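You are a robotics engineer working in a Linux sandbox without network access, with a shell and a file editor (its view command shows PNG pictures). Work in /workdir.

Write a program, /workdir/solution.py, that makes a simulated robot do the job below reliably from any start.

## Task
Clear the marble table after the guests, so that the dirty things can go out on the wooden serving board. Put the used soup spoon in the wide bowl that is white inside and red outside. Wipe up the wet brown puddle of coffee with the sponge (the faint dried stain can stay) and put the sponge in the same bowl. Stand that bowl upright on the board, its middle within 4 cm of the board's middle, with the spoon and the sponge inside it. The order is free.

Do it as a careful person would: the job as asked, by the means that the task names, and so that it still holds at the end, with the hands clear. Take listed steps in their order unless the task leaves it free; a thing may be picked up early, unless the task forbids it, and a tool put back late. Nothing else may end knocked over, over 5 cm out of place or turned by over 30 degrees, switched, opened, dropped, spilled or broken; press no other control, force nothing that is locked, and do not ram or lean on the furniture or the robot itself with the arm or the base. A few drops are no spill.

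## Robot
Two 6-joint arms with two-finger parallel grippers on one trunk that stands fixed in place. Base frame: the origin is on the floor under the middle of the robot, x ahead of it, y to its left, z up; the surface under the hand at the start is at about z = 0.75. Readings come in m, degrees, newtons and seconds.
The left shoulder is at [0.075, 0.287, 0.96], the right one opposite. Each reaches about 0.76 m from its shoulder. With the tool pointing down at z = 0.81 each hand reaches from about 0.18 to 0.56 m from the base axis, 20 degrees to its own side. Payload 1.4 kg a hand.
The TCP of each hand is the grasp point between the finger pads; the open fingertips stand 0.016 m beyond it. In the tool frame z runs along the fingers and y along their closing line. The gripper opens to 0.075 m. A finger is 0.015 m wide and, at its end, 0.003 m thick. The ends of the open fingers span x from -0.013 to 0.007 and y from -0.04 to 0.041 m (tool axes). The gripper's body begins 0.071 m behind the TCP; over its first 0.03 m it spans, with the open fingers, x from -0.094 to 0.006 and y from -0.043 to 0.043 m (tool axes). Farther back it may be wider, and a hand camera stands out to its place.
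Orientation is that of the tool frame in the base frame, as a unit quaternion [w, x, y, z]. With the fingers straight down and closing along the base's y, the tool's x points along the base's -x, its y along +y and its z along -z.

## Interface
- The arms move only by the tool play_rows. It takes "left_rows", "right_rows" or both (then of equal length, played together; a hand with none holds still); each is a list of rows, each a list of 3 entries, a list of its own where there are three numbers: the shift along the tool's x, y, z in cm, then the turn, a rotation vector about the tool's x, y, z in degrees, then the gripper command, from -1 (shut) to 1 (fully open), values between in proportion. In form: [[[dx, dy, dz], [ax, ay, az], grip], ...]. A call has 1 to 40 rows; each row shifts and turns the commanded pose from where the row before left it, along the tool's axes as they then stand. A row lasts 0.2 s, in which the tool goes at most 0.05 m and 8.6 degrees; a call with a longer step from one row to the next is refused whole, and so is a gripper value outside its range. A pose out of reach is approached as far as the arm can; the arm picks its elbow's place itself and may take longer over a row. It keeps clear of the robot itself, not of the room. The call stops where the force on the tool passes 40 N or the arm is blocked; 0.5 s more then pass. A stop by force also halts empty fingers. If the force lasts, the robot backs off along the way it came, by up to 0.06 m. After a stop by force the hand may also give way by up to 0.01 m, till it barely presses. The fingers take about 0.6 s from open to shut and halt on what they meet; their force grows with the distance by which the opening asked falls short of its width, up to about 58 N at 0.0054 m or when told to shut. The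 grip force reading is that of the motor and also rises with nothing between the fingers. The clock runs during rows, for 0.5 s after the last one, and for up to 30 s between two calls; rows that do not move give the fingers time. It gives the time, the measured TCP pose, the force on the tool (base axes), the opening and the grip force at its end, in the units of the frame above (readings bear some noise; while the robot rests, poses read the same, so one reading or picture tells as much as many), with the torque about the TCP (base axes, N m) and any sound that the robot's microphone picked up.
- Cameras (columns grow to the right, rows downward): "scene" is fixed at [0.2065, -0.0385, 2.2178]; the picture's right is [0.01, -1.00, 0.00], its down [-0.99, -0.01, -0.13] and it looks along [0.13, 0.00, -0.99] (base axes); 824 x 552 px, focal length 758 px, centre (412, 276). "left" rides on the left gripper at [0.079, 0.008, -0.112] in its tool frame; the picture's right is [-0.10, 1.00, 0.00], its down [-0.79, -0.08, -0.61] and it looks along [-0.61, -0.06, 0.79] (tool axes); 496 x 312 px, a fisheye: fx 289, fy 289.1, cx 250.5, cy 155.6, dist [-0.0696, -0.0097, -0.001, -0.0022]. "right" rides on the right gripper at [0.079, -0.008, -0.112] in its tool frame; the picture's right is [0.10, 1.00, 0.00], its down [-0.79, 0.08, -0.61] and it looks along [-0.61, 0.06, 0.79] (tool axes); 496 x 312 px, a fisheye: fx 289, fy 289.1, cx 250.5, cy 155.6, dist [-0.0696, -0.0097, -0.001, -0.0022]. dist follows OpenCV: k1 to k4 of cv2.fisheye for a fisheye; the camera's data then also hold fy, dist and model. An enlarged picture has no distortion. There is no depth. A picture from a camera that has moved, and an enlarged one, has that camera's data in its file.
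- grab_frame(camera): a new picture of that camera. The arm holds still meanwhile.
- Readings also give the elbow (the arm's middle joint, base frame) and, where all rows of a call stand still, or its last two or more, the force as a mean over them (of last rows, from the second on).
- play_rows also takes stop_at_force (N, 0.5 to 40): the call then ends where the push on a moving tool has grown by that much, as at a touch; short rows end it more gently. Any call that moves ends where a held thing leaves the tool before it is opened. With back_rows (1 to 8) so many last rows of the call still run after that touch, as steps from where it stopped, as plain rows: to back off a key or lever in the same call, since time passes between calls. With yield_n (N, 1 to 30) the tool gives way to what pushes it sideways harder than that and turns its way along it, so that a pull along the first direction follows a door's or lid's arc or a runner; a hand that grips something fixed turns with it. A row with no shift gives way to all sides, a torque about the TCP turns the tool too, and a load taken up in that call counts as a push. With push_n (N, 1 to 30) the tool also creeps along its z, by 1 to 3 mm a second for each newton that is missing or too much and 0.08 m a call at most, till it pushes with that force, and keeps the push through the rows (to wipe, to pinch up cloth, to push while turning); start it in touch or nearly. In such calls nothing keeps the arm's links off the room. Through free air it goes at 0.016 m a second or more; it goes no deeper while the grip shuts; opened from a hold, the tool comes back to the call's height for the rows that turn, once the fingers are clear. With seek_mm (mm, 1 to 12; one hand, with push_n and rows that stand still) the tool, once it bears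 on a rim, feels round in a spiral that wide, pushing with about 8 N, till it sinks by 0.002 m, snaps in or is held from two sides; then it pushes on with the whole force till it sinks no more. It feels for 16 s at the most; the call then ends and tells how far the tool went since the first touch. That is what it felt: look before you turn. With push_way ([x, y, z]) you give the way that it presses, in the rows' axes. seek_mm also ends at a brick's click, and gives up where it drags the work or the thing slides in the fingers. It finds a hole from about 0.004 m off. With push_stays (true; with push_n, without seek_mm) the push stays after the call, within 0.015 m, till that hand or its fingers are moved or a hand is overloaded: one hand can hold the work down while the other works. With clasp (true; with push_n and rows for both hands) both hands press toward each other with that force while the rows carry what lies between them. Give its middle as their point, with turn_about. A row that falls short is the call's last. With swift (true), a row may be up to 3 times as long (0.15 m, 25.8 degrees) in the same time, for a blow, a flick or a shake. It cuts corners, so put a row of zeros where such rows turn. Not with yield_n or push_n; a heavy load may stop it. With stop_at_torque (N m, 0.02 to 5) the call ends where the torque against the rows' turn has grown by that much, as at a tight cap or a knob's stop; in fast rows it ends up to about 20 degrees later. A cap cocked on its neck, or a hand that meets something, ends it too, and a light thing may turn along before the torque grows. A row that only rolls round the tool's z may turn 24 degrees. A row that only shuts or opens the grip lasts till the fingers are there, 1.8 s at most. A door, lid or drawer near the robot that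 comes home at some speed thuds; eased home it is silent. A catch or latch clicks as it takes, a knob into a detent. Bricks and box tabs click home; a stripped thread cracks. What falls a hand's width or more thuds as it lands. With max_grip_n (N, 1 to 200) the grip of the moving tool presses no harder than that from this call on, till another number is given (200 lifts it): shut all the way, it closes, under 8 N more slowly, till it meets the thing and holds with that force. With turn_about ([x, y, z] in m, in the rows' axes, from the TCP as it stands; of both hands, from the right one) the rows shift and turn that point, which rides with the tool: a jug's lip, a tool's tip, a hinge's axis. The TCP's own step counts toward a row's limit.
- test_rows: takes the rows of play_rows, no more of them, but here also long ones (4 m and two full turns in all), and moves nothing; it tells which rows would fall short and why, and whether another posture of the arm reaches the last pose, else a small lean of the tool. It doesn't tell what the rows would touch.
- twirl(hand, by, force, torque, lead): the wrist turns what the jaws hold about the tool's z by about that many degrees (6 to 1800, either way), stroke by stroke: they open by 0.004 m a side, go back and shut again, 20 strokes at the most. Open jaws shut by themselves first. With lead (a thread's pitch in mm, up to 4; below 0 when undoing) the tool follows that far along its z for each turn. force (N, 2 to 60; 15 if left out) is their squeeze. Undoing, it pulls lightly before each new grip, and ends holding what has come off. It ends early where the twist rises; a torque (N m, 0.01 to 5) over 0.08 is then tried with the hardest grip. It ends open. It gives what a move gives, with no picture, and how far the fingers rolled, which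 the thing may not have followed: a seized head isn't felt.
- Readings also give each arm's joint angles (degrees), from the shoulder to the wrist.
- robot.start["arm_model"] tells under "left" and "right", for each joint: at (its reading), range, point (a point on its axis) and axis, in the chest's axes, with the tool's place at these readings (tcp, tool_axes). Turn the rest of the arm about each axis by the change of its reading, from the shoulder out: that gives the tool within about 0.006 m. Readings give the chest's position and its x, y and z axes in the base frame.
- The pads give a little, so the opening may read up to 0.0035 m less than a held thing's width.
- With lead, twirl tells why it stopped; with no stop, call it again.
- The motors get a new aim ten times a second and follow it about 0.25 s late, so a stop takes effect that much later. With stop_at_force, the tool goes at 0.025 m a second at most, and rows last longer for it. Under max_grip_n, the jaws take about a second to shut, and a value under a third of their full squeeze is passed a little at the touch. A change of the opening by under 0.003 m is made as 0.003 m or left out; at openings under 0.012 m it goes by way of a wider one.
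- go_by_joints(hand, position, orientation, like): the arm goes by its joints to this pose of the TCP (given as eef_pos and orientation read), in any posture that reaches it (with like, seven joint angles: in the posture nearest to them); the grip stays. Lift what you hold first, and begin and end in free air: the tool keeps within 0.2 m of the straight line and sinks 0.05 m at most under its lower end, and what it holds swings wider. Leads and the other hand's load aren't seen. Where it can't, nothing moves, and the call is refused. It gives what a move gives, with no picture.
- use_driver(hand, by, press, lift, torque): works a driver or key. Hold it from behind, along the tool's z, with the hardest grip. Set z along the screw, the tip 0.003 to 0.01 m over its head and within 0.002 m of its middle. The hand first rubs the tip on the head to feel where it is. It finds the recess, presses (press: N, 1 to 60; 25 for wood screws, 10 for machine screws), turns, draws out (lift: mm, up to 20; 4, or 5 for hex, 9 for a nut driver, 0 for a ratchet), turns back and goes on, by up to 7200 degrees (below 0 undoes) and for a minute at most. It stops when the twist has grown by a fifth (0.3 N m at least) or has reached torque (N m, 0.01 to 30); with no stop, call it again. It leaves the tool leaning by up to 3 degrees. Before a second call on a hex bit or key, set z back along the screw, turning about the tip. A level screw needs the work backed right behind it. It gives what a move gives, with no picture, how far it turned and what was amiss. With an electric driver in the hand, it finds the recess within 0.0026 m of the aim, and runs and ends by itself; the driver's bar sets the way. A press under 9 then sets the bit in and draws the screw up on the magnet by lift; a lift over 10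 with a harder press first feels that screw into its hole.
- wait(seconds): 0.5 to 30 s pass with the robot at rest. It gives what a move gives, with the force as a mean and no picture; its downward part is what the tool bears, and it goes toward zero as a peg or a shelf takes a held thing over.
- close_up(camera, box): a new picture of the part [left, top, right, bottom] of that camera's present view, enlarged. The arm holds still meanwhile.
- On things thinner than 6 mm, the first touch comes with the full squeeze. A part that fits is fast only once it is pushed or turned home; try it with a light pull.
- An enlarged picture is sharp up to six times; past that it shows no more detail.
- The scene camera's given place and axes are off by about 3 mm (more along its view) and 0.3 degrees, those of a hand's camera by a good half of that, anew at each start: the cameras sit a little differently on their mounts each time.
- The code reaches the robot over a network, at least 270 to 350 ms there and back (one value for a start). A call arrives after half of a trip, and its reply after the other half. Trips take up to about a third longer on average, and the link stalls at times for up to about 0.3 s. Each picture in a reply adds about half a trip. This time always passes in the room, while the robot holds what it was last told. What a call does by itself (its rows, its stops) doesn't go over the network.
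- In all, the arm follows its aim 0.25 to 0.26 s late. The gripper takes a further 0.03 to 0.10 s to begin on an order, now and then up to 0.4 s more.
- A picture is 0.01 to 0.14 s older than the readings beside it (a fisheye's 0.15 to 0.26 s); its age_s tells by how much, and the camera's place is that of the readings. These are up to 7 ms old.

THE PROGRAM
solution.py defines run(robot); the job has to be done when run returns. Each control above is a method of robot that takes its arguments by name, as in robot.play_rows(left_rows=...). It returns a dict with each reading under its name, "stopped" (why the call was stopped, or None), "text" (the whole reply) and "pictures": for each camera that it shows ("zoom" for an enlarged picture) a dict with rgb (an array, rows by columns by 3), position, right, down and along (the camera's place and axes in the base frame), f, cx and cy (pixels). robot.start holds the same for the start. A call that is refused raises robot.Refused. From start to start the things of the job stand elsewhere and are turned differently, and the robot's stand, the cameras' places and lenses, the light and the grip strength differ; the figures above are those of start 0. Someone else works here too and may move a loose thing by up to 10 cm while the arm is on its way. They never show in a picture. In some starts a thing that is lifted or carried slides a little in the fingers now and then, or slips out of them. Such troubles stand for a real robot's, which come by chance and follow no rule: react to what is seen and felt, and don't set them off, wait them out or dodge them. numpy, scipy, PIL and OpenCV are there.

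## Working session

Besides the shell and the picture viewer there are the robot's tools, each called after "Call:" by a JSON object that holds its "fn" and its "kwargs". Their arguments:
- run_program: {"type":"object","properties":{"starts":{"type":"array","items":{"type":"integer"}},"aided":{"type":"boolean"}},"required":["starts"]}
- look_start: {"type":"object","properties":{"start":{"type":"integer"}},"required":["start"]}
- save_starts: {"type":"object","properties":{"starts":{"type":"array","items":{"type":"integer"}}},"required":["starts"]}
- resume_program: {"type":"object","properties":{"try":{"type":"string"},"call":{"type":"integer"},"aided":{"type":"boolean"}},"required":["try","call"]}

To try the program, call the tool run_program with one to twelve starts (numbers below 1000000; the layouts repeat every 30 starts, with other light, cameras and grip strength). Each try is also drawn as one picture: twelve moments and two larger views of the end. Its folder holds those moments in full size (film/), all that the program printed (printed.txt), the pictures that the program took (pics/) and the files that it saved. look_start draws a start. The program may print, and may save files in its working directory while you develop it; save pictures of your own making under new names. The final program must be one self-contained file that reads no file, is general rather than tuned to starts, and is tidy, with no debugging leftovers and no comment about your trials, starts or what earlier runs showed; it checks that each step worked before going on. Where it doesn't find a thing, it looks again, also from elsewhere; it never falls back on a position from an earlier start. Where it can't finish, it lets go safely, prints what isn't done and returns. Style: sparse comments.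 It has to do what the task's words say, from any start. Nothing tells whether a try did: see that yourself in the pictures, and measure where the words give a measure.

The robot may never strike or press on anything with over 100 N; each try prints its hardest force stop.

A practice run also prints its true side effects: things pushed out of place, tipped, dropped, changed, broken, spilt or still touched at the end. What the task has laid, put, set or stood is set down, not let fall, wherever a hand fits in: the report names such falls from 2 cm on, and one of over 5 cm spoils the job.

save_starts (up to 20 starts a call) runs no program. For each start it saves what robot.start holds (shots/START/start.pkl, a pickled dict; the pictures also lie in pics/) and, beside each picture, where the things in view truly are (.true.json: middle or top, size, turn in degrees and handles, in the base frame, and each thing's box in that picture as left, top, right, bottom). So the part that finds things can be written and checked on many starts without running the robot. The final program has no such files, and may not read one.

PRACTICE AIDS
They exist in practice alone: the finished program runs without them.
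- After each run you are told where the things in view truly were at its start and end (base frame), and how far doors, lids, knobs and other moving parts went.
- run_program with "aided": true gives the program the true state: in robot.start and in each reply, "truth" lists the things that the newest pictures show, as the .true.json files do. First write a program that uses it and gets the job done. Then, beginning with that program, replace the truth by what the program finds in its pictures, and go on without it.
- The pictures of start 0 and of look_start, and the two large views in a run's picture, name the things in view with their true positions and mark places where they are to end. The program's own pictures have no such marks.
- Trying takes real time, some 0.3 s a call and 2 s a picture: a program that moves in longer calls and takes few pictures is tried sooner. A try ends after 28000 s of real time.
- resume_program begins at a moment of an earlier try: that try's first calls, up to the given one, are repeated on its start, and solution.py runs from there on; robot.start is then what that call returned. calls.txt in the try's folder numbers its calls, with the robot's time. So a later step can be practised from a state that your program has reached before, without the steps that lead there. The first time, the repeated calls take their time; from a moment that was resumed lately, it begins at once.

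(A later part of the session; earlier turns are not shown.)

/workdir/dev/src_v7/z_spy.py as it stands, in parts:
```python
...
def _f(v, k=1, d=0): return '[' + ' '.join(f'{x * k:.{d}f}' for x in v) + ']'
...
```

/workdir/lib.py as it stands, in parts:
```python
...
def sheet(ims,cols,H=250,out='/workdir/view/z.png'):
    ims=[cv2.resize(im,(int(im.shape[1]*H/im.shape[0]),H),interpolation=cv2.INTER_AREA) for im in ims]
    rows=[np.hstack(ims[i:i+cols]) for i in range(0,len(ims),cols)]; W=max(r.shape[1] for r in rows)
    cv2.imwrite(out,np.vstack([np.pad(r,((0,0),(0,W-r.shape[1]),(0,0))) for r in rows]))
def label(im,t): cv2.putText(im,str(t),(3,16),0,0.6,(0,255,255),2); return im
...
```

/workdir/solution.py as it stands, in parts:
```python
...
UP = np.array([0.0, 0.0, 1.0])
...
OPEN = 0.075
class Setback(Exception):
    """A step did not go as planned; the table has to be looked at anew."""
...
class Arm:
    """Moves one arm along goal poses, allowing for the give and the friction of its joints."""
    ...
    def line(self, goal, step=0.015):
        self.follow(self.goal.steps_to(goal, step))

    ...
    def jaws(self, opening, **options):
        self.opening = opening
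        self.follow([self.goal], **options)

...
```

Call:
{"fn": "run_program", "kwargs": {"starts": [190,185,186,187,188,189,191,193,194,195,196,197], "aided": true}}

```text
start 190: the program ran to its end; ended at 340 s after 201 calls; force stops 0; side effects: none; picture: runs/059_start190/film.png
truly, at the start (base frame, m): soup spoon middle [0.358, 0.082, 0.759], turned 44.0 degrees; noodle bowl middle [0.497, -0.087, 0.792], turned -144.0 degrees; sponge middle [0.699, -0.035, 0.766]; wooden serving board top [0.408, -0.333, 0.768], turned -33.0 degrees; wooden serving board middle [0.408, -0.333, 0.759], turned -33.0 degrees
truly, at the end (base frame, m): soup spoon middle [0.426, -0.271, 0.835], turned -116.0 degrees; noodle bowl middle [0.408, -0.334, 0.81], turned -167.0 degrees; sponge middle [0.407, -0.339, 0.823]; wooden serving board top [0.408, -0.333, 0.768], turned -33.0 degrees; wooden serving board middle [0.408, -0.333, 0.759], turned -33.0 degrees
.........................................................................................................................................................................................................................................................................................................................................................................................................................................................................................................................................................................................................................................................................................................................................................................................................................................................................................................................................................................................................................................................................................................................................................................................................................................................................................................................................................................................................................................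..........................................................................................................................................................................................................................................................................................................................................................................................................................................................................................................................................................................................................................................................................................................................................................................................................................................................................................................................................................................................................................................................................................................................................................

start 185: the program ran to its end; ended at 293 s after 161 calls; force stops 0; side effects: none; picture: runs/059_start185/film.png
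truly, at the start (base frame, m): soup spoon middle [0.333, 0.076, 0.759], turned 97.0 degrees; noodle bowl middle [0.654, 0.026, 0.792], turned 149.0 degrees; sponge middle [0.636, 0.245, 0.766]; wooden serving board top [0.551, -0.219, 0.768], turned 8.0 degrees; wooden serving board middle [0.551, -0.219, 0.759], turned 8.0 degrees
truly, at the end (base frame, m): soup spoon middle [0.586, -0.263, 0.835], turned 126.0 degrees; noodle bowl middle [0.548, -0.21, 0.81], turned 139.0 degrees; sponge middle [0.544, -0.198, 0.824]; wooden serving board top [0.551, -0.219, 0.768], turned 8.0 degrees
................................................................................................................................................................................................................................................................................................................................................................................................................................................................................................................................................................................................................................................................................................................................................................................................................................................................................................................................................................................................................................................................................................................................................................................................................................................................................................................................................................................................................................................................................................................................................................................................................................................................................................................................................................................................................................................................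...................................................................................................................................................................................................................................................................................................................................................................................................................................................................................................................................................................................................................................................................................................................................

start 186: the program ran to its end; ended at 261 s after 150 calls; force stops 0; side effects: none; picture: runs/059_start186/film.png
truly, at the start (base frame, m): soup spoon middle [0.339, -0.037, 0.759], turned -57.0 degrees; noodle bowl middle [0.499, 0.083, 0.792], turned -46.0 degrees; sponge middle [0.525, 0.309, 0.766]; wooden serving board top [0.624, -0.173, 0.768], turned 43.0 degrees
truly, at the end (base frame, m): soup spoon middle [0.624, -0.108, 0.832], turned -116.0 degrees; noodle bowl middle [0.618, -0.166, 0.81], turned -73.0 degrees; sponge middle [0.619, -0.174, 0.823]; wooden serving board top [0.624, -0.173, 0.768], turned 43.0 degrees
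................................................................................................................................................................................................................................................................................................................................................................................................................................................................................................................................................................................................................................................................................................................................................................................................................................................................................................................................................................................................................................................................................................................................................................................................................................................................................................................................................................................................................................................................................................................................................................................................................................................................................................................................................................................................................................................................................................................................................................................................................................................................................................................................................................................................................................................................................................................................................................................................................................................................................................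...................................................................................................

start 187: the program ran to its end; ended at 319 s after 186 calls; force stops 0; side effects: none; picture: runs/059_start187/film.png
truly, at the start (base frame, m): soup spoon middle [0.411, 0.025, 0.759], turned 90.0 degrees; noodle bowl middle [0.553, 0.024, 0.792], turned -8.0 degrees; sponge middle [0.533, 0.215, 0.766]; wooden serving board top [0.414, -0.205, 0.768], turned 171.0 degrees; wooden serving board middle [0.414, -0.205, 0.759], turned 171.0 degrees
truly, at the end (base frame, m): soup spoon middle [0.438, -0.156, 0.829], turned -137.0 degrees; noodle bowl middle [0.412, -0.199, 0.81], turned -27.0 degrees; sponge middle [0.403, -0.192, 0.822]; wooden serving board top [0.414, -0.205, 0.768], turned 171.0 degrees; wooden serving board middle [0.414, -0.205, 0.759], turned 171.0 degrees
............................................................................................................................................................................................................................................................................................................................................................................................................................................................................................................................................................................................................................................................................................................................................................................................................................................................................................................................................................................................................................................................................................................................................................................................................................................................................................................................................................................................................................................................................................................................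.......................................................................................................................................................................................................................................................................................................................................................................................................................................................................................................................................................................................................................................................................................................................................................................................................................................................................................................................................................................................................................................................................

start 188: the program ran to its end; ended at 258 s after 160 calls; force stops 0; side effects: none; picture: runs/059_start188/film.png
truly, at the start (base frame, m): soup spoon middle [0.398, 0.005, 0.759], turned -89.0 degrees; noodle bowl middle [0.576, -0.019, 0.792], turned 88.0 degrees; sponge middle [0.618, 0.199, 0.766]; wooden serving board top [0.52, -0.247, 0.768], turned 171.0 degrees; wooden serving board middle [0.52, -0.247, 0.759], turned 171.0 degrees
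truly, at the end (base frame, m): soup spoon middle [0.565, -0.221, 0.829], turned -152.0 degrees; noodle bowl middle [0.525, -0.253, 0.81], turned 54.0 degrees; sponge middle [0.52, -0.263, 0.827]; wooden serving board top [0.52, -0.247, 0.768], turned 171.0 degrees
...................................................................................................................................................................................................................................................................................................................................................................................................................................................................................................................................................................................................................................................................................................................................................................................................................................................................................................................................................................................................................................................................................................................................................................................................................................................................................................................................................................................................................................................................................................................................................................................................................................................................................................................................................................................................................................................................................................................................................................................................................................................................................................................................................................................................................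................................................................................................................................................................................................................................................................................................................................................................................

start 189: the program ran to its end; ended at 290 s after 171 calls; force stops 0; side effects: none; picture: runs/059_start189/film.png
truly, at the start (base frame, m): soup spoon middle [0.391, -0.006, 0.759], turned -79.0 degrees; noodle bowl middle [0.54, -0.02, 0.792], turned 180.0 degrees; sponge middle [0.654, 0.158, 0.766]; wooden serving board top [0.404, -0.256, 0.768], turned 12.0 degrees; wooden serving board middle [0.404, -0.256, 0.759], turned 12.0 degrees
truly, at the end (base frame, m): soup spoon middle [0.443, -0.309, 0.833], turned 118.0 degrees; noodle bowl middle [0.407, -0.26, 0.81], turned 146.0 degrees; sponge middle [0.406, -0.25, 0.825]; wooden serving board top [0.404, -0.256, 0.768], turned 12.0 degrees; wooden serving board middle [0.404, -0.256, 0.759], turned 12.0 degrees
....................................................................................................................................................................................................................................................................................................................................................................................................................................................................................................................................................................................................................................................................................................................................................................................................................................................................................................................................................................................................................................................................................................................................................................................................................................................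...............................................................................................................................................................................................................................................................................................................................................................................................................................................................................................................................................................................................................................................................................................................................................................................................................................................................................................................................................................................................................................................................................................................................................................................................................................................................................................................................................

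start 191: the program ran to its end; ended at 295 s after 177 calls; force stops 0; side effects: none; picture: runs/059_start191/film.png
truly, at the start (base frame, m): soup spoon middle [0.331, 0.029, 0.759], turned 127.0 degrees; noodle bowl middle [0.586, 0.029, 0.792], turned 41.0 degrees; sponge middle [0.606, 0.338, 0.766]; wooden serving board top [0.522, -0.252, 0.768], turned 169.0 degrees; wooden serving board middle [0.522, -0.252, 0.759], turned 169.0 degrees
truly, at the end (base frame, m): soup spoon middle [0.571, -0.225, 0.832], turned -158.0 degrees; noodle bowl middle [0.52, -0.248, 0.81], turned 11.0 degrees; sponge middle [0.513, -0.253, 0.826]; wooden serving board top [0.522, -0.252, 0.768], turned 169.0 degrees
............................................................................................................................................................................................................................................................................................................................................................................................................................................................................................................................................................................................................................................................................................................................................................................................................................................................................................................................................................................................................................................................................................................................................................................................................................................................................................................................................................................................................................................................................................................................................................................................................................................................................................................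.......................................................................................................................................................................................................................................................................................................................................................................................................................................................................................................................................................................................................................................................................................................................................................................................................................................................................................

start 193: the program ran to its end; ended at 323 s after 185 calls; force stops 0; side effects: none; picture: runs/059_start193/film.png
truly, at the start (base frame, m): soup spoon middle [0.381, 0.059, 0.759], turned 165.0 degrees; noodle bowl middle [0.602, -0.002, 0.792], turned -7.0 degrees; sponge middle [0.597, 0.299, 0.766]; wooden serving board top [0.448, -0.256, 0.768], turned -172.0 degrees; wooden serving board middle [0.448, -0.256, 0.759], turned -172.0 degrees
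truly, at the end (base frame, m): soup spoon middle [0.468, -0.199, 0.833], turned -102.0 degrees; noodle bowl middle [0.451, -0.256, 0.81], turned -12.0 degrees; sponge middle [0.446, -0.266, 0.825]; wooden serving board top [0.448, -0.256, 0.768], turned -172.0 degrees; wooden serving board middle [0.448, -0.256, 0.759], turned -172.0 degrees
....................................................................................................................................................................................................................................................................................................................................................................................................................................................................................................................................................................................................................................................................................................................................................................................................................................................................................................................................................................................................................................................................................................................................................................................................................................................................................................................................................................................................................................................................................................................................................................................................................................................................................................................................................................................................................................................................................................................................................................................................................................................................................................................................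...............................................................................................................................................................................................................................................................................................................................................................................................................................................................

start 194: the program ran to its end; ended at 266 s after 154 calls; force stops 0; side effects: none; picture: runs/059_start194/film.png
truly, at the start (base frame, m): soup spoon middle [0.305, 0.029, 0.759], turned -87.0 degrees; noodle bowl middle [0.54, -0.07, 0.792], turned 180.0 degrees; sponge middle [0.553, 0.216, 0.766]; wooden serving board top [0.534, -0.349, 0.768], turned -16.0 degrees
truly, at the end (base frame, m): soup spoon middle [0.564, -0.282, 0.831], turned -130.0 degrees; noodle bowl middle [0.535, -0.331, 0.81], turned 153.0 degrees; sponge middle [0.533, -0.342, 0.825]; wooden serving board top [0.534, -0.349, 0.768], turned -17.0 degrees; wooden serving board middle [0.534, -0.349, 0.759], turned -17.0 degrees
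................................................................................................................................................................................................................................................................................................................................................................................................................................................................................................................................................................................................................................................................................................................................................................................................................................................................................................................................................................................................................................................................................................................................................................................................................................................................................................................................................................................................................................................................................................................................................................................................................................................................................................................................................................................................................................................................................................................................................................................................................................................................................................................................................................................................................................................................................................................................................................................................................................................................................................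...................................................................................................

start 195: the program ran to its end; ended at 315 s after 181 calls; force stops 0; side effects: none; picture: runs/059_start195/film.png
truly, at the start (base frame, m): soup spoon middle [0.357, 0.001, 0.759], turned 55.0 degrees; noodle bowl middle [0.665, 0.027, 0.792], turned 173.0 degrees; sponge middle [0.642, 0.261, 0.766]; wooden serving board top [0.556, -0.204, 0.768], turned 6.0 degrees; wooden serving board middle [0.556, -0.204, 0.759], turned 6.0 degrees
truly, at the end (base frame, m): soup spoon middle [0.545, -0.273, 0.838], turned 83.0 degrees; noodle bowl middle [0.556, -0.2, 0.81], turned 164.0 degrees; sponge middle [0.56, -0.201, 0.82]; wooden serving board top [0.556, -0.204, 0.768], turned 6.0 degrees
.................................................................................................................................................................................................................................................................................................................................................................................................................................................................................................................................................................................................................................................................................................................................................................................................................................................................................................................................................................................................................................................................................................................................................................................................................................................................................................................................................................................................................................................................................................................................................................................................................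..................................................................................................................................................................................................................................................................................................................................................................................................................................................................................................................................................................................................................................................................................................................................................................................................................................................................................................................................................................................

start 196: the program ran to its end; ended at 326 s after 183 calls; force stops 0; side effects: none; picture: runs/059_start196/film.png
truly, at the start (base frame, m): soup spoon middle [0.366, 0.041, 0.759], turned 124.0 degrees; noodle bowl middle [0.555, 0.038, 0.792], turned 177.0 degrees; sponge middle [0.742, 0.23, 0.766]; wooden serving board top [0.547, -0.239, 0.768], turned 149.0 degrees; wooden serving board middle [0.547, -0.239, 0.759], turned 149.0 degrees
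truly, at the end (base frame, m): soup spoon middle [0.612, -0.243, 0.833], turned 168.0 degrees; noodle bowl middle [0.55, -0.236, 0.81], turned 146.0 degrees; sponge middle [0.543, -0.237, 0.824]; wooden serving board top [0.547, -0.239, 0.768], turned 149.0 degrees
..................................................................................................................................................................................................................................................................................................................................................................................................................................................................................................................................................................................................................................................................................................................................................................................................................................................................................................................................................................................................................................................................................................................................................................................................................................................................................................................................................................................................................................................................................................................................................................................................................................................................................................................................................................................................................................................................................................................................................................................................................................................................................................................................................................................................................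.................................................................................................................................................................................................................................................................................................................................................................................

start 197: the program ran to its end; ended at 332 s after 180 calls; force stops 0; side effects: none; picture: runs/059_start197/film.png
truly, at the start (base frame, m): soup spoon middle [0.328, 0.057, 0.759], turned 107.0 degrees; noodle bowl middle [0.583, 0.002, 0.792], turned 8.0 degrees; sponge middle [0.695, 0.217, 0.766]; wooden serving board top [0.395, -0.22, 0.768], turned -9.0 degrees; wooden serving board middle [0.395, -0.22, 0.759], turned -9.0 degrees
truly, at the end (base frame, m): soup spoon middle [0.405, -0.142, 0.836], turned -94.0 degrees; noodle bowl middle [0.397, -0.211, 0.81], turned -7.0 degrees; sponge middle [0.392, -0.213, 0.822]; wooden serving board top [0.395, -0.22, 0.768], turned -9.0 degrees; wooden serving board middle [0.395, -0.22, 0.759], turned -9.0 degrees
........................................................................................................................................................................................................................................................................................................................................................................................................................................................................................................................................................................................................................................................................................................................................................................................................................................................................................................................................................................................................................................................................................................................................................................................................................................................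...........................................................................................................................................................................................................................................................................................................................................................................................................................................................................................................................................................................................................................................................................................................................................................................................................................................................................................................................................................................................................................................................................................................................................................................................................................................................................................................................................
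```

```bash
cd /workdir && cat > t47.py <<'E'
from lib import *
# last bowl and puddle close-ups of a batch, with the first puddle close-up
ims=[]
for run in sorted(glob.glob(f'runs/{sys.argv[1]}_*')):
    z=sorted(glob.glob(run+'/pics/*_zoom.png'))
    for p in (z[1],z[-1],z[-2]): ims.append(label(cv2.resize(cv2.imread(p),(300,300),interpolation=cv2.INTER_AREA),run.split('start')[1]))
    print(run,[l.strip() for l in open(run+'/printed.txt') if l.strip() and l[0] not in '#=. -'])
sheet(ims,9,170)
E
python3 t47.py 059; grep -E "iou 0\.(7|8|9)" runs/059*/printed.txt | cut -c1-100;  grep -E '^(==|--)' runs/059_start190/printed.txt | cut -c1-200; grep -A14 plan_drag runs/059_start190/printed.txt | cut -c1-160
```

```text
runs/059_start185 ['the spoon is not where it was', 'All done.']
runs/059_start186 ['All done.']
runs/059_start187 ['the bowl is not where it was', 'All done.']
runs/059_start188 ['All done.']
runs/059_start189 ['All done.']
runs/059_start190 ['All done.']
runs/059_start191 ['All done.']
runs/059_start193 ['All done.']
runs/059_start194 ['All done.']
runs/059_start195 ['the bowl is not where it was', 'All done.']
runs/059_start196 ['the right arm was stopped: stopped in row 4 (right hand): the held thing left the tool; the commanded pose is now the measured one', 'All done.']
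runs/059_start197 ['the spoon is not where it was', 'All done.']
runs/059_start193/printed.txt:   foam 747 both 640 iou 0.82
== survey {'bowl': ('[500 -86 750]', 0), 'board': ('[409 -333 750]', 147), 'sponge': ('[704 -35 750]', 38), 'spoon': ('[361 82 750]', 45)} in  coffee 4763 sponge 
-- plan_bowl  ease 1.03 right 0.2s 
== survey {'bowl': ('[410 -334 768]', 0), 'board': ('[409 -333 750]', 147), 'sponge': ('[704 -35 750]', 38), 'spoon': ('[361 83 750]', 45)} in  coffee 4788 sponge 
-- plan_pick spoon ease 1.00 left 0.0s uses 24 best 1.00
-- plan_pick spoon ease 0.92 right 0.0s uses 5 best 0.93
== survey {'bowl': ('[410 -334 768]', 0), 'board': ('[409 -333 750]', 147), 'spoon': ('[435 -283 826]', -116), 'sponge': ('[704 -35 750]', 38)} in {'spoon'} coffee 4749 sponge 
-- plan_pick sponge ease -2.16 right 0.0s uses 16 best 1.00
-- plan_pick sponge ease -2.28 left 0.0s uses 2 best 0.88
-- plan_drag  ease 0.32 right 0.2s 
== survey {'bowl': ('[410 -334 768]', 0), 'board': ('[409 -333 750]', 147), 'spoon': ('[435 -283 826]', -116), 'sponge': ('[564 -52 750]', 38)} in {'spoon'} coffee 4740 sponge 
-- plan_pick sponge ease 0.88 right 0.0s uses 16 best 1.00
-- plan_pick sponge ease -2.18 left 0.0s uses 2 best 0.88
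== survey {'bowl': ('[410 -334 768]', 0), 'board': ('[409 -333 750]', 147), 'spoon': ('[435 -283 826]', -116), 'sponge': ('[502 -67 750]', 149)} in {'spoon'} coffee 4785 sponge 
-- plan_pick sponge ease 0.88 left 0.0s uses 16 best 1.00
-- plan_pick sponge ease 0.88 left 0.0s uses 2 best 0.88
== survey {'bowl': ('[410 -334 768]', 0), 'board': ('[409 -333 750]', 147), 'spoon': ('[435 -283 826]', -116), 'sponge': ('[472 -63 750]', 120)} in {'spoon'} coffee None sponge 
-- plan_pick sponge ease 1.00 right 0.0s uses 16 best 1.00
-- plan_pick sponge ease 0.80 right 0.0s uses 8 best 0.80
== survey {'bowl': ('[410 -334 768]', 0), 'board': ('[409 -333 750]', 147), 'spoon': ('[427 -280 826]', -108), 'sponge': ('[409 -338 813]', 14)} in {'spoon', 'sponge'} coffee None sponge 
-- plan_drag  ease 0.32 right 0.2s 
#64 123s r travel<approach p[735 -38 860] err[0 -1 -2] rot[-0.0 0.5 -0.3] F[-10 -5 4] w0.0 g39 
#65 124s r line<approach p[735 -35 837] err[0 2 4] rot[0.2 -0.1 -0.1] F[-3 -1 2] w0.0 g39 
#66 pic right sight
   found [701 -41 750] yaw 40 shift [-3 -6] sure 0.85
#67 126s r line<approach p[732 -44 808] err[-0 -3 -5] rot[-0.0 0.3 0.0] F[6 3 -1] w0.0 g39 
#68 pic right sight
   found [702 -44 750] yaw 40 shift [1 -3] sure 0.53
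#69 129s r line<draw_sponge_near p[733 -44 788] err[-0 1 0] rot[-0.0 -0.0 0.2] F[-13 -6 5] w0.0 g39 
#70 130s r bear<draw_sponge_near p[730 -45 780] err[-3 -0 -8] rot[-0.7 1.2 0.3] F[3 2 4] w0.0 g40 
#71 134s r line<draw_sponge_near p[591 -61 779] err[-2 -4 -9] rot[-0.9 1.4 -0.3] F[5 1 -1] w0.0 g39 
#72 136s r bear<draw_sponge_near p[592 -59 784] err[-2 -2 -4] rot[-0.3 0.3 -0.4] F[2 -0 -4] w0.0 g40 
#73 137s r line<draw_sponge_near p[594 -58 835] err[0 -1 -2] rot[-0.1 -0.0 -0.4] F[3 2 -5] w0.0 g40 
#74 144s r travel<park p[202 -449 1000] err[2 1 0] rot[0.6 0.1 -0.1] F[-2 4 -4] w0.0 g39 
#75 pic scene survey sponge[561 -53 766]top0.782
```

View /workdir/view/z.png

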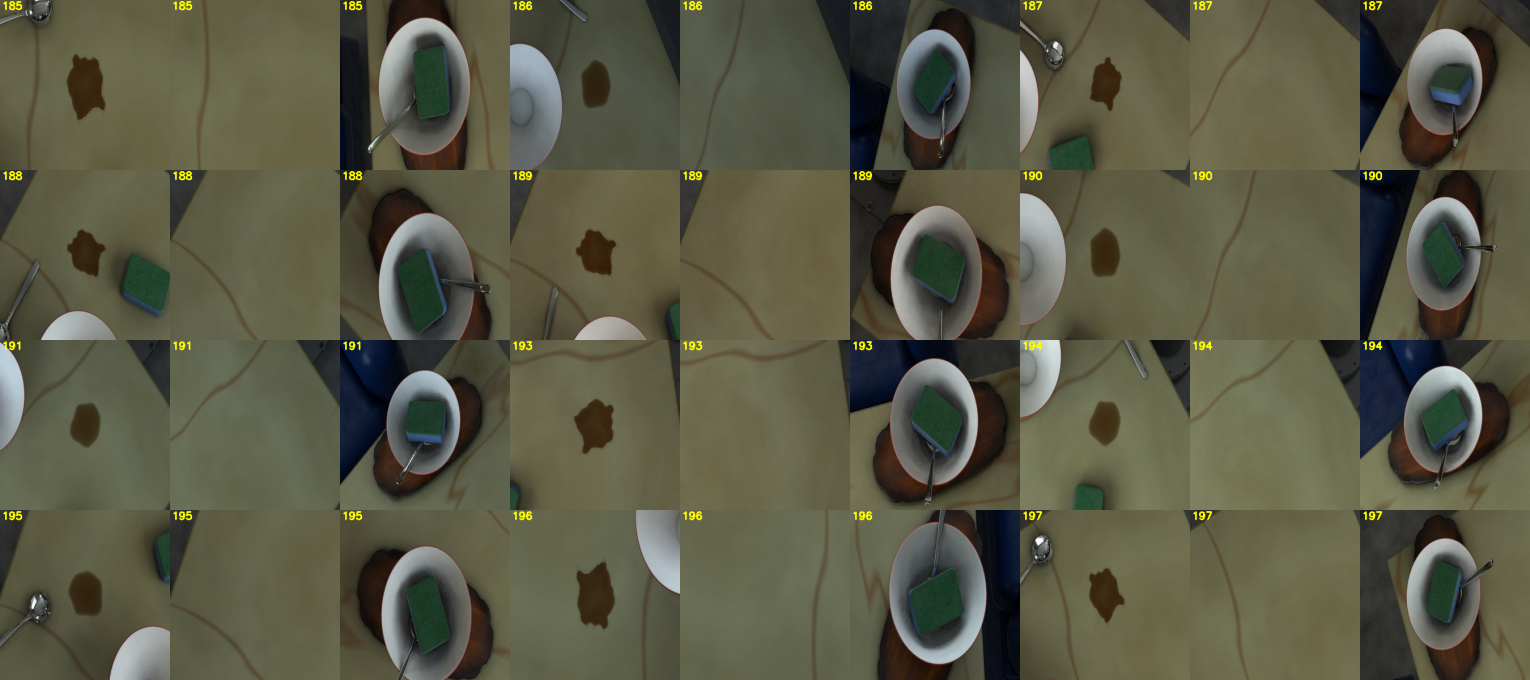

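```bash
cd /workdir && grep -B14 -A12 -m1 "^the right arm" runs/059_start196/printed.txt | cut -c1-190; echo; grep -h "held thing left" runs/0[4-5]*/printed.txt | grep -v '^the' | cut -c1-110; grep -l "is slipping\|missed the\|came down on\|fell short\|no free way\|clings" runs/0[4-5]*/printed.txt
```

```text
-- plan_pick spoon ease 0.93 right 0.0s uses 5 best 0.93
#31 62s r travel<approach p[370 42 847] err[-0 1 0] rot[0.1 -0.0 0.1] F[-8 -7 -1] w49.7 g0 
#32 63s r line<approach p[370 42 818] err[-1 1 1] rot[0.1 -0.0 0.1] F[0 1 2] w49.7 g0 
#33 pic right sight
   found [368 46 750] yaw 121 shift [-4 7] sure 0.80
#34 65s r line<approach p[367 46 794] err[1 -1 -0] rot[0.2 0.0 0.0] F[1 -0 2] w49.7 g0 
#35 pic right sight
   found [366 47 750] yaw 121 shift [-1 1] sure 0.68
#36 68s r line<touch_down p[366 49 771] err[1 0 2] rot[0.2 0.0 0.0] F[1 -1 4] w49.7 g0 
#37 69s r line<touch_down p[366 49 771] err[1 0 8] rot[0.2 0.0 0.0] F[-1 -2 5] w49.7 g0 
#38 70s r line<ease_off p[366 49 772] err[1 1 3] rot[0.2 0.0 0.0] F[0 0 -1] w49.7 g0 
#39 73s r jaws<close_on p[366 49 772] err[1 1 3] rot[0.2 0.0 0.0] F[1 0 0] w6.8 g22 
#40 75s r line<take p[363 48 800] err[-2 -1 -4] rot[-0.4 0.6 0.1] F[0 -0 -5] w6.8 g22 
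#41 77s r travel<lower_into_bowl p[420 28 863] err[0 0 0] rot[0.0 0.0 0.0] F[3 1 0] w0.0 g45 the right arm was stopped: stopped in row 4 (right hand): the held thing left the tool; the comma
the right arm was stopped: stopped in row 4 (right hand): the held thing left the tool; the commanded pose is now the measured one
#42 79s r recover<run p[414 15 939] err[0 -1 -2] rot[-0.3 0.3 -0.2] F[-1 1 -2] w0.0 g45 
#43 83s r travel<park p[198 -450 1001] err[-2 0 1] rot[-0.4 0.2 -0.3] F[3 -2 2] w0.0 g44 
#44 pic scene survey spoon[407 20 759]t0y125
#45 pic zoom look_into_bowl
#46 pic zoom survey
== survey {'bowl': ('[554 -238 768]', 0), 'board': ('[551 -243 750]', 148), 'sponge': ('[749 229 750]', 119), 'spoon': ('[413 18 750]', 125)} in  coffee 4596 sponge 
   bowl:1.53 board:0.90 bowl:1.77 handle:0.01 sponge:0.00 edge:0.00 sponge:0.97 edge:1.00 spoon:0.93 
-- plan_pick spoon ease 1.00 right 0.0s uses 24 best 1.00
-- plan_pick spoon ease 0.93 right 0.0s uses 5 best 0.93
#47 91s r travel<approach p[412 21 848] err[1 1 1] rot[0.2 -0.3 0.0] F[1 0 -0] w50.2 g0 
#48 92s r line<approach p[410 21 818] err[-1 1 1] rot[-0.0 -0.0 0.1] F[-3 -2 2] w50.2 g0 
#49 pic right sight

#40 81s r line<take p[302 -9 805] err[0 0 0] rot[0.0 0.0 0.0] F[0 -0 -1] w0.0 g45 the right arm was stopped: s
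#40 72s r line<take p[392 -18 800] err[0 0 0] rot[0.0 0.0 0.0] F[-0 -1 -2] w0.0 g1 the right arm was stopped: 
#40 75s r line<take p[305 -8 803] err[0 0 0] rot[0.0 0.0 0.0] F[0 -0 -2] w0.0 g1 the right arm was stopped: st
#41 77s r travel<lower_into_bowl p[420 28 863] err[0 0 0] rot[0.0 0.0 0.0] F[3 1 0] w0.0 g45 the right arm was
runs/045_start128/printed.txt
```

```bash
cd /workdir && ls dev; for f in dev/r*.py; do echo "== $f"; head -c 700 $f; done | head -150; ls runs | awk -F_ '{c[$1]=c[$1]" "substr($2,6)} END{for(k in c) print k":"c[k]}' | sort | tr '\n' ';'
```

```text
b_vision_v2.py
base.py
bowl_fits.pkl
bowl_views.pkl
e2.py
e3.py
e4.py
e5.py
e6.py
fric.py
r1.py
r10.py
r11.py
r12.py
r13.py
r14.py
r15.py
r2.py
r3.py
r4.py
r5.py
r6.py
r7.py
r8.py
r9.py
short.py
src_v1
src_v2
src_v3
src_v4
src_v5
src_v6
src_v7
x1.py
== dev/r1.py

def run(robot):
    s = Spy(robot)
    job = Job(s)
    th = job.things
    th['bowl'] = standing(.578, .152, .75); th['board'] = standing(.733, -.124, .75, np.radians(54)); th['spoon'] = standing(.476, -.050, .75, np.radians(-57)); th['sponge'] = standing(.479, .279, .75, np.radians(164))
    ease, hand, grasp, there = plan_pick(th, 'spoon', th['spoon'], job.ways_into_bowl('spoon'))
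    print(hand, grasp.p, np.degrees(np.arccos(-grasp.R[2, 2])), there.p, Rotation.from_matrix(there.R).as_euler('zyx', degrees=True))
    arm = job.arms[hand]
    arm.opening = 0; arm.held = 'spoon'; arm.grasp = grasp
    goals = []
    f = arm.follow
    arm.follow = lambda g, *a, **k: goals.extend(g)
    arm.== dev/r10.py

def run(robot):
    s = Spy(robot)
    job = Job(s)
    job.survey()
    bowl = job.things['bowl']
    ease, hand, grasp, there = plan_bowl(job.things, {'sponge'} - {'x'}, np.array([*job.things['board'].p[:2], BOARD_TOP]))
    arm = job.arms[hand]
    def show():
        e = Rotation.from_matrix(arm.pose.R @ arm.sent.R.T).as_rotvec(degrees=True)
        print('     lag', _f(arm.pose.p - arm.sent.p, 1000), round(1000 * np.linalg.norm(arm.pose.p - arm.sent.p)), round(np.linalg.norm(e), 1), _f(np.degrees(posture(hand, arm.pose)[0] - posture(hand, arm.sent)[0]), 1, 1), 'qsent', _f(np.degrees(posture(hand, arm.sent)[0]), 1, 1), s.last[hand + '_ft_torque'])
    try:
        arm.line(job.approach(== dev/r11.py

def run(robot):
    s = Spy(robot)
    job = Job(s)
    arm = job.arms['right']
    print(robot.start['text'][-700:])
    print(np.degrees(posture('right', arm.pose)[0]).round(1))
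    arm.goal = Pose((.422, -.006, .957), Rotation.from_rotvec([-6.8, 10.2, .1], degrees=True).as_matrix() @ arm.pose.R)
    print(np.degrees(posture('right', arm.goal)[0]).round(1))
    play = arm.play
    def show(rows, poses, options):
        for k, p in enumerate(poses): print(k + 1, _f(p.p, 1000), np.degrees(posture('right', p)[0]).round(1))
        play(rows, poses, options)
    arm.play = show
    try:
        arm.park({})
    except Setback as e:
        print(e); print(s.last['text'][-900:])
    print('\n== dev/r12.py

def run(robot):
    s = Spy(robot)
    job = Job(s)
    arm = job.arms['right']
    def probe(q):
        goal = links('right', np.radians(q))[1]
        q0 = posture('right', arm.pose)[0]
        prev, rows = arm.pose, []
        for t in np.linspace(0, 1, 31)[1:]:
            pose = links('right', q0 + (np.radians(q) - q0) * t)[1]
            step = prev.inverse() @ pose; prev = pose
            rows.append([(100 * step.p).tolist(), Rotation.from_matrix(step.R).as_rotvec(degrees=True).tolist(), 1])
        r = s.test_rows(right_rows=rows)
        print(q, _f(goal.p, 1000), r['text'][:260].replace('\n', ' | '))
    for q3 in (30, 45, 80):
        for q4 in (84, 86, 88, 89.5):
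            p== dev/r13.py

def run(robot):
    s = Spy(robot)
    job = Job(s)
    for hand, k in (('right', 1), ('left', -1)):
        arm = job.arms[hand]
        for base in ((0, 20, 70), (10, 50, 32)):
            for q6 in (0, -80, 80, -110):
                out = []
                for q4 in (75, 82, 87):
                    goal = links(hand, np.radians([base[0] * k, *base[1:], q4, 0, q6]))[1]
                    try:
                        arm.travel(goal, {}) if q4 == 75 else arm.line(goal)
                    except Setback as e:
                        print(e)
                    out.append((s.last[hand + '_joint angles'][4], round(float(np.linalg.norm(s.last[hand + '_ft_torque'])), 2)))
                == dev/r14.py

def run(robot):
    s = Spy(robot); job = Job(s); arm = min(job.arms.values(), key=lambda a: a.pose.p[2])
    line = arm.line; n = []
    def g(goal, step):
        n.append(1)
        if len(n) > 3: line(goal, 0.006 if len(n) == 4 else step)
    arm.line = g
    job.leave_sponge(arm)
== dev/r15.py

def run(robot):
    job = Job(robot); arm = min(job.arms.values(), key=lambda a: a.pose.p[2])
    def show(t):
        r=robot.grab_frame(camera=arm.hand)
        s=[t for t in r['truth'] if t['name']=='sponge']
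        if s: s=s[0]; print(t, np.round(arm.pose.p,3), 'sponge in tool', np.round(1000*arm.pose.inverse().carry(np.array(s['centre']))).astype(int).tolist(), s['centre'], s['top_z'])
    g=arm.goal; y=g.R[:,1]
    show('start')
    STRATEGY
    show('up')
== dev/r2.py

def run(robot):
    s = Spy(robot)
    job = Job(s)
    th = job.things
    th['bowl'] = standing(.578, .152, .75); th['board'] = standing(.733, -.124, .75, np.radians(54)); th['sponge'] = standing(.479, .279, .75, np.radians(164))
    arm, other = job.arms['left'], job.arms['right']
    arm.opening = 0
    try:
        arm.line(arm.goal + 0.08 * UP)
        for az in (32, 65):
            R = rz(np.radians(az)) @ ry(np.radians(-50)) @ DOWN
            cam = arm.goal.p + (0, -0.03, -0.01) - 0.25 * heading(np.radians(az))
            goal = Pose(cam - R @ (0.079, -0.008, -0.112), R)
            print(posture('right', goal))
            if posture('right', goal)[1] < 0: continue
            o== dev/r3.py

def run(robot):
    s = Spy(robot)
    job = Job(s)
    th = job.things
    th['bowl'] = standing(.578, .152, .75); th['board'] = standing(.733, -.124, .75, np.radians(54)); th['sponge'] = standing(.479, .279, .75, np.radians(164))
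    other = job.arms['right']
    try:
        for az, d, z in ((33, .22, .83), (33, .22, .80), (33, .2, .79)):
            R = rz(np.radians(az)) @ ry(np.radians(-50)) @ DOWN
            cam = np.array([.473, -.041, z]) - d * heading(np.radians(az))
            goal = Pose(cam - R @ (0.079, -0.008, -0.112), R)
            print(posture('right', goal))
            if posture('right', goal)[1] < 0: continue
            if z > .82: other.travel(goal, th)
          == dev/r4.py

def run(robot):
    s = Spy(robot)
    job = Job(s)
    job.overview = job.picture('scene'); job.table = job.overview.table()
    job.enlarged(np.array([.476, -.05, .76]), .09)
    print('\n' + '.' * 2500)
    pickle.dump(s.frames, open('frames.pkl', 'wb'))
== dev/r5.py

def run(robot):
    s = Spy(robot)
    job = Job(s)
002: 1;003: 6;004: 1;005: 0;006: 7;007: 10 16;010: 7;011: 14 7;012: 19;013: 19 7;014: 3 38 5;015: 1 12 19;016: 12;017: 0 1 10 12 16 9;018: 11 12 13 14 15 17 2 3 4 5 6 8;019: 14;020: 13 14 18 31 33 36 37 40 42 43 46 8;021: 42;022: 102 14 39 42 44 60 62 64 65 66 68 72;023: 102;024: 102;025: 102;026: 102;027: 102;028: 102;029: 102;030: 102;031: 102;032: 102;033: 102 104 65 67 69 73 75 78 90 92 96 98;034: 104;035: 104;036: 104;037: 104;038: 104;039: 104;040: 104;041: 104;042: 104;043: 104;044: 104;045: 120 121 122 123 124 125 126 127 128 129 130 131;046: 104;047: 129 132 133 134 135 136 137 138 139 158 159 160;048: 104;049: 132;050: 104;051: 132;052: 132;053: 132;054: 104;055: 132;056: 150 151 152 153 154 155 156 157 161 162 163 192;057: 164 165 166 167 168 169 180 181 182 183 184 192;058: 192;059: 185 186 187 188 189 190 191 193 194 195 196 197;
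```

```bash
cd /workdir && cat > dev/r16.py <<'E'

_follow, _PLAN = Arm.follow, {}
def _drop(A, goals, *a, **k):
    who = [x.function for x in inspect.stack()[1:5]]
    if A.held in _PLAN and 'travel' in who and ('lower_into_bowl' in who or A.held == 'sponge' and _PLAN['any']):
        t = _PLAN.pop(A.held)
        _follow(A, goals[:max(1, int(t * len(goals)))], *a, **k)
        print(f'INJECT {A.held} at {t:.2f}', _f(A.pose.p, 1000), who[:3])
        A.jaws(OPEN, max_grip_n=200); A.line(A.goal + 0.03 * UP); A.jaws(0.0)
        raise Setback('dropped on purpose')
    return _follow(A, goals, *a, **k)
Arm.follow = _drop
_run2 = run
def run(robot):
    rng = np.random.default_rng(int(robot.start['pictures']['scene']['rgb'].sum()))
    _PLAN.update(spoon=rng.uniform(.3, .8), sponge=rng.uniform(.3, .8), any=rng.random() < .4)
    _run2(robot)
E
cat src/[a-e]_*.py src/z_spy.py dev/r16.py > solution.py; python3 -c "import solution"
```

```text
(no output)
```

Call:
{"fn": "run_program", "kwargs": {"starts": [210,211,212,213,214,215,216,217,218,219], "aided": true}}

```text
start 210: the program ran to its end; ended at 494 s after 272 calls; force stops 0; side effects: none; picture: runs/060_start210/film.png
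truly, at the start (base frame, m): soup spoon middle [0.303, 0.024, 0.759], turned -121.0 degrees; noodle bowl middle [0.596, -0.012, 0.792], turned 85.0 degrees; sponge middle [0.676, 0.177, 0.766]; wooden serving board top [0.52, -0.222, 0.768], turned 176.0 degrees; wooden serving board middle [0.52, -0.222, 0.759], turned 176.0 degrees
truly, at the end (base frame, m): soup spoon middle [0.481, -0.088, 0.759], turned -169.0 degrees; noodle bowl middle [0.584, 0.054, 0.792], turned 101.0 degrees; sponge middle [0.586, 0.05, 0.798]; wooden serving board top [0.52, -0.224, 0.768], turned 177.0 degrees
...........................................................................................................................................................................................................................................................................................................................................................................................................................................................................................................................................................................................................................................................................................................................................................................................................................................................................................................................................................................................................................................................................................................................................................................................................................................................................................................................................................................................................................................................................................................................................................................................................................................................................................................................................................................................................................................................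........................................................................................................................................................................................................................................................................................................................................................................................................................................................................................................................................................................................................................................................................................................................................

start 211: the program ran to its end; ended at 963 s after 488 calls; force stops 0; side effects: none; picture: runs/060_start211/film.png
truly, at the start (base frame, m): soup spoon middle [0.352, 0.027, 0.759], turned -54.0 degrees; noodle bowl middle [0.628, 0.006, 0.792], turned 126.0 degrees; sponge middle [0.688, 0.264, 0.766]; wooden serving board top [0.446, -0.249, 0.768], turned 2.0 degrees; wooden serving board middle [0.446, -0.249, 0.759], turned 2.0 degrees
truly, at the end (base frame, m): soup spoon middle [0.399, -0.144, 0.76], turned 177.0 degrees; noodle bowl middle [0.483, 0.052, 0.792], turned 144.0 degrees; sponge middle [0.483, 0.05, 0.805]; wooden serving board top [0.446, -0.25, 0.768], turned 3.0 degrees; wooden serving board middle [0.446, -0.25, 0.759], turned 3.0 degrees
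................................................................................................................................................................................................................................................................................................................................................................................................................................................................................................................................................................................................................................................................................................................................................................................................................................................................................................................................................................................................................................................................................................................................................................................................................................................................................................................................................................................................................................................................................................................................................................................................................................................................................................................................................................................................................................................................................................................................................................................................................................................................................................................................................................................................................................................................................................................................................................................................................................................................................................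...................................................................................................

start 212: the program ran to its end; ended at 366 s after 219 calls; force stops 0; side effects: none; picture: runs/060_start212/film.png
truly, at the start (base frame, m): soup spoon middle [0.313, -0.025, 0.759], turned -12.0 degrees; noodle bowl middle [0.555, 0.019, 0.792], turned 87.0 degrees; sponge middle [0.63, 0.207, 0.766]; wooden serving board top [0.528, -0.264, 0.768], turned -1.0 degrees; wooden serving board middle [0.528, -0.264, 0.759], turned -1.0 degrees
truly, at the end (base frame, m): soup spoon middle [0.539, -0.187, 0.834], turned -116.0 degrees; noodle bowl middle [0.53, -0.253, 0.81], turned 55.0 degrees; sponge middle [0.533, -0.257, 0.82]; wooden serving board top [0.528, -0.264, 0.768], turned -1.0 degrees; wooden serving board middle [0.528, -0.264, 0.759], turned -1.0 degrees
..................................................................................................................................................................................................................................................................................................................................................................................................................................................................................................................................................................................................................................................................................................................................................................................................................................................................................................................................................................................................................................................................................................................................................................................................................................................................................................................................................................................................................................................................................................................................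.................................................................................................................................................................................................................................................................................................................................................................................................................................................................................................................................................................................................................................................................................................................................................................................................................................................................................................................................................................................................................................................................

start 213: the program ran to its end; ended at 324 s after 194 calls; force stops 0; side effects: none; picture: runs/060_start213/film.png
truly, at the start (base frame, m): soup spoon middle [0.36, 0.072, 0.759], turned 55.0 degrees; noodle bowl middle [0.579, 0.045, 0.792], turned -2.0 degrees; sponge middle [0.582, 0.217, 0.766]; wooden serving board top [0.417, -0.249, 0.768], turned 18.0 degrees; wooden serving board middle [0.417, -0.249, 0.759], turned 18.0 degrees
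truly, at the end (base frame, m): soup spoon middle [0.427, -0.19, 0.832], turned -103.0 degrees; noodle bowl middle [0.419, -0.248, 0.81], turned -34.0 degrees; sponge middle [0.42, -0.255, 0.827]; wooden serving board top [0.417, -0.249, 0.768], turned 18.0 degrees; wooden serving board middle [0.417, -0.249, 0.759], turned 18.0 degrees
..........................................................................................................................................................................................................................................................................................................................................................................................................................................................................................................................................................................................................................................................................................................................................................................................................................................................................................................................................................................................................................................................................................................................................................................................................................................................................................................................................................................................................................................................................................................................................................................................................................................................................................................................................................................................................................................................................................................................................................................................................................................................................................................................................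.........................................................................................................................................................................................................................................................................................................................................................................................................................................................

start 214: the program ran to its end; ended at 389 s after 199 calls; force stops 0; side effects: dish sponge was dropped, not set down; sponge was let fall 12 cm into its place; picture: runs/060_start214/film.png
truly, at the start (base frame, m): soup spoon middle [0.292, 0.008, 0.759], turned -93.0 degrees; noodle bowl middle [0.613, -0.009, 0.792], turned 179.0 degrees; sponge middle [0.653, 0.259, 0.766]; wooden serving board top [0.522, -0.304, 0.768], turned 19.0 degrees; wooden serving board middle [0.522, -0.304, 0.759], turned 19.0 degrees
truly, at the end (base frame, m): soup spoon middle [0.549, -0.248, 0.833], turned -118.0 degrees; noodle bowl middle [0.52, -0.301, 0.81], turned 149.0 degrees; sponge middle [0.504, -0.325, 0.825]; wooden serving board top [0.522, -0.304, 0.768], turned 19.0 degrees; wooden serving board middle [0.522, -0.304, 0.759], turned 19.0 degrees
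................................................................................................................................................................................................................................................................................................................................................................................................................................................................................................................................................................................................................................................................................................................................................................................................................................................................................................................................................................................................................................................................................................................................................................................................................................................................................................................................................................................................................................................................................................................................................................................................................................................................................................................................................................................................................................................................................................................................................................................................................................................................................................................................................................................................................................................................................................................................................................................................................................................................................................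...................................................................................................

start 215: the program ran to its end; ended at 437 s after 226 calls; force stops 0; side effects: none; picture: runs/060_start215/film.png
truly, at the start (base frame, m): soup spoon middle [0.333, 0.076, 0.759], turned 97.0 degrees; noodle bowl middle [0.654, 0.026, 0.792], turned 149.0 degrees; sponge middle [0.636, 0.245, 0.766]; wooden serving board top [0.551, -0.219, 0.768], turned 8.0 degrees; wooden serving board middle [0.551, -0.219, 0.759], turned 8.0 degrees
truly, at the end (base frame, m): soup spoon middle [0.62, -0.195, 0.831], turned -144.0 degrees; noodle bowl middle [0.566, -0.212, 0.81], turned 139.0 degrees; sponge middle [0.558, -0.212, 0.824]; wooden serving board top [0.551, -0.219, 0.768], turned 8.0 degrees
............................................................................................................................................................................................................................................................................................................................................................................................................................................................................................................................................................................................................................................................................................................................................................................................................................................................................................................................................................................................................................................................................................................................................................................................................................................................................................................................................................................................................................................................................................................................................................................................................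.......................................................................................................................................................................................................................................................................................................................................................................................................................................................................................................................................................................................................................................................................................................................................................................................................................................................................................................................................................................................

start 216: the program ran to its end; ended at 321 s after 176 calls; force stops 0; side effects: soup spoon was dropped, not set down; soup spoon was let fall 11 cm into its place; picture: runs/060_start216/film.png
truly, at the start (base frame, m): soup spoon middle [0.339, -0.037, 0.759], turned -57.0 degrees; noodle bowl middle [0.499, 0.084, 0.792], turned -45.0 degrees; sponge middle [0.525, 0.309, 0.766]; wooden serving board top [0.624, -0.172, 0.768], turned 43.0 degrees
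truly, at the end (base frame, m): soup spoon middle [0.609, -0.207, 0.829], turned 61.0 degrees; noodle bowl middle [0.619, -0.159, 0.81], turned -59.0 degrees; sponge middle [0.608, -0.145, 0.826]; wooden serving board top [0.624, -0.172, 0.768], turned 43.0 degrees
...................................................................................................................................................................................................................................................................................................................................................................................................................................................................................................................................................................................................................................................................................................................................................................................................................................................................................................................................................................................................................................................................................................................................................................................................................................................................................................................................................................................................................................................................................................................................................................................................................................................................................................................................................................................................................................................................................................................................................................................................................................................................................................................................................................................................................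................................................................................................................................................................................................................................................................................................................................................................................

start 217: the program ran to its end; ended at 371 s after 220 calls; force stops 0; side effects: none; picture: runs/060_start217/film.png
truly, at the start (base frame, m): soup spoon middle [0.411, 0.025, 0.759], turned 90.0 degrees; noodle bowl middle [0.553, 0.024, 0.792], turned -8.0 degrees; sponge middle [0.533, 0.215, 0.766]; wooden serving board top [0.414, -0.205, 0.768], turned 171.0 degrees; wooden serving board middle [0.414, -0.205, 0.759], turned 171.0 degrees
truly, at the end (base frame, m): soup spoon middle [0.434, -0.261, 0.833], turned 111.0 degrees; noodle bowl middle [0.413, -0.201, 0.81], turned -17.0 degrees; sponge middle [0.41, -0.198, 0.823]; wooden serving board top [0.414, -0.205, 0.768], turned 171.0 degrees; wooden serving board middle [0.414, -0.205, 0.759], turned 171.0 degrees
.................................................................................................................................................................................................................................................................................................................................................................................................................................................................................................................................................................................................................................................................................................................................................................................................................................................................................................................................................................................................................................................................................................................................................................................................................................................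..................................................................................................................................................................................................................................................................................................................................................................................................................................................................................................................................................................................................................................................................................................................................................................................................................................................................................................................................................................................................................................................................................................................................................................................................................................................................................................................................................

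start 218: the program ran to its end; ended at 371 s after 221 calls; force stops 0; side effects: none; picture: runs/060_start218/film.png
truly, at the start (base frame, m): soup spoon middle [0.398, 0.005, 0.759], turned -89.0 degrees; noodle bowl middle [0.576, -0.019, 0.792], turned 88.0 degrees; sponge middle [0.618, 0.199, 0.766]; wooden serving board top [0.52, -0.247, 0.768], turned 171.0 degrees; wooden serving board middle [0.52, -0.247, 0.759], turned 171.0 degrees
truly, at the end (base frame, m): soup spoon middle [0.509, -0.195, 0.832], turned -100.0 degrees; noodle bowl middle [0.519, -0.253, 0.81], turned 77.0 degrees; sponge middle [0.52, -0.261, 0.823]; wooden serving board top [0.52, -0.247, 0.768], turned 171.0 degrees
..............................................................................................................................................................................................................................................................................................................................................................................................................................................................................................................................................................................................................................................................................................................................................................................................................................................................................................................................................................................................................................................................................................................................................................................................................................................................................................................................................................................................................................................................................................................................................................................................................................................................................................................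.....................................................................................................................................................................................................................................................................................................................................................................................................................................................................................................................................................................................................................................................................................................................................................................................................................................................................................

start 219: the program ran to its end; ended at 490 s after 284 calls; force stops 0; side effects: none; picture: runs/060_start219/film.png
truly, at the start (base frame, m): soup spoon middle [0.391, -0.006, 0.759], turned -79.0 degrees; noodle bowl middle [0.54, -0.02, 0.792], turned 180.0 degrees; sponge middle [0.654, 0.158, 0.766]; wooden serving board top [0.404, -0.256, 0.768], turned 12.0 degrees; wooden serving board middle [0.404, -0.256, 0.759], turned 12.0 degrees
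truly, at the end (base frame, m): soup spoon middle [0.454, -0.268, 0.826], turned 169.0 degrees; noodle bowl middle [0.405, -0.26, 0.81], turned 169.0 degrees; sponge middle [0.399, -0.265, 0.823]; wooden serving board top [0.404, -0.256, 0.768], turned 12.0 degrees; wooden serving board middle [0.404, -0.256, 0.759], turned 12.0 degrees
..........................................................................................................................................................................................................................................................................................................................................................................................................................................................................................................................................................................................................................................................................................................................................................................................................................................................................................................................................................................................................................................................................................................................................................................................................................................................................................................................................................................................................................................................................................................................................................................................................................................................................................................................................................................................................................................................................................................................................................................................................................................................................................................................................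.........................................................................................................................................................................................................................................................................................................................................................................................................................................................
```

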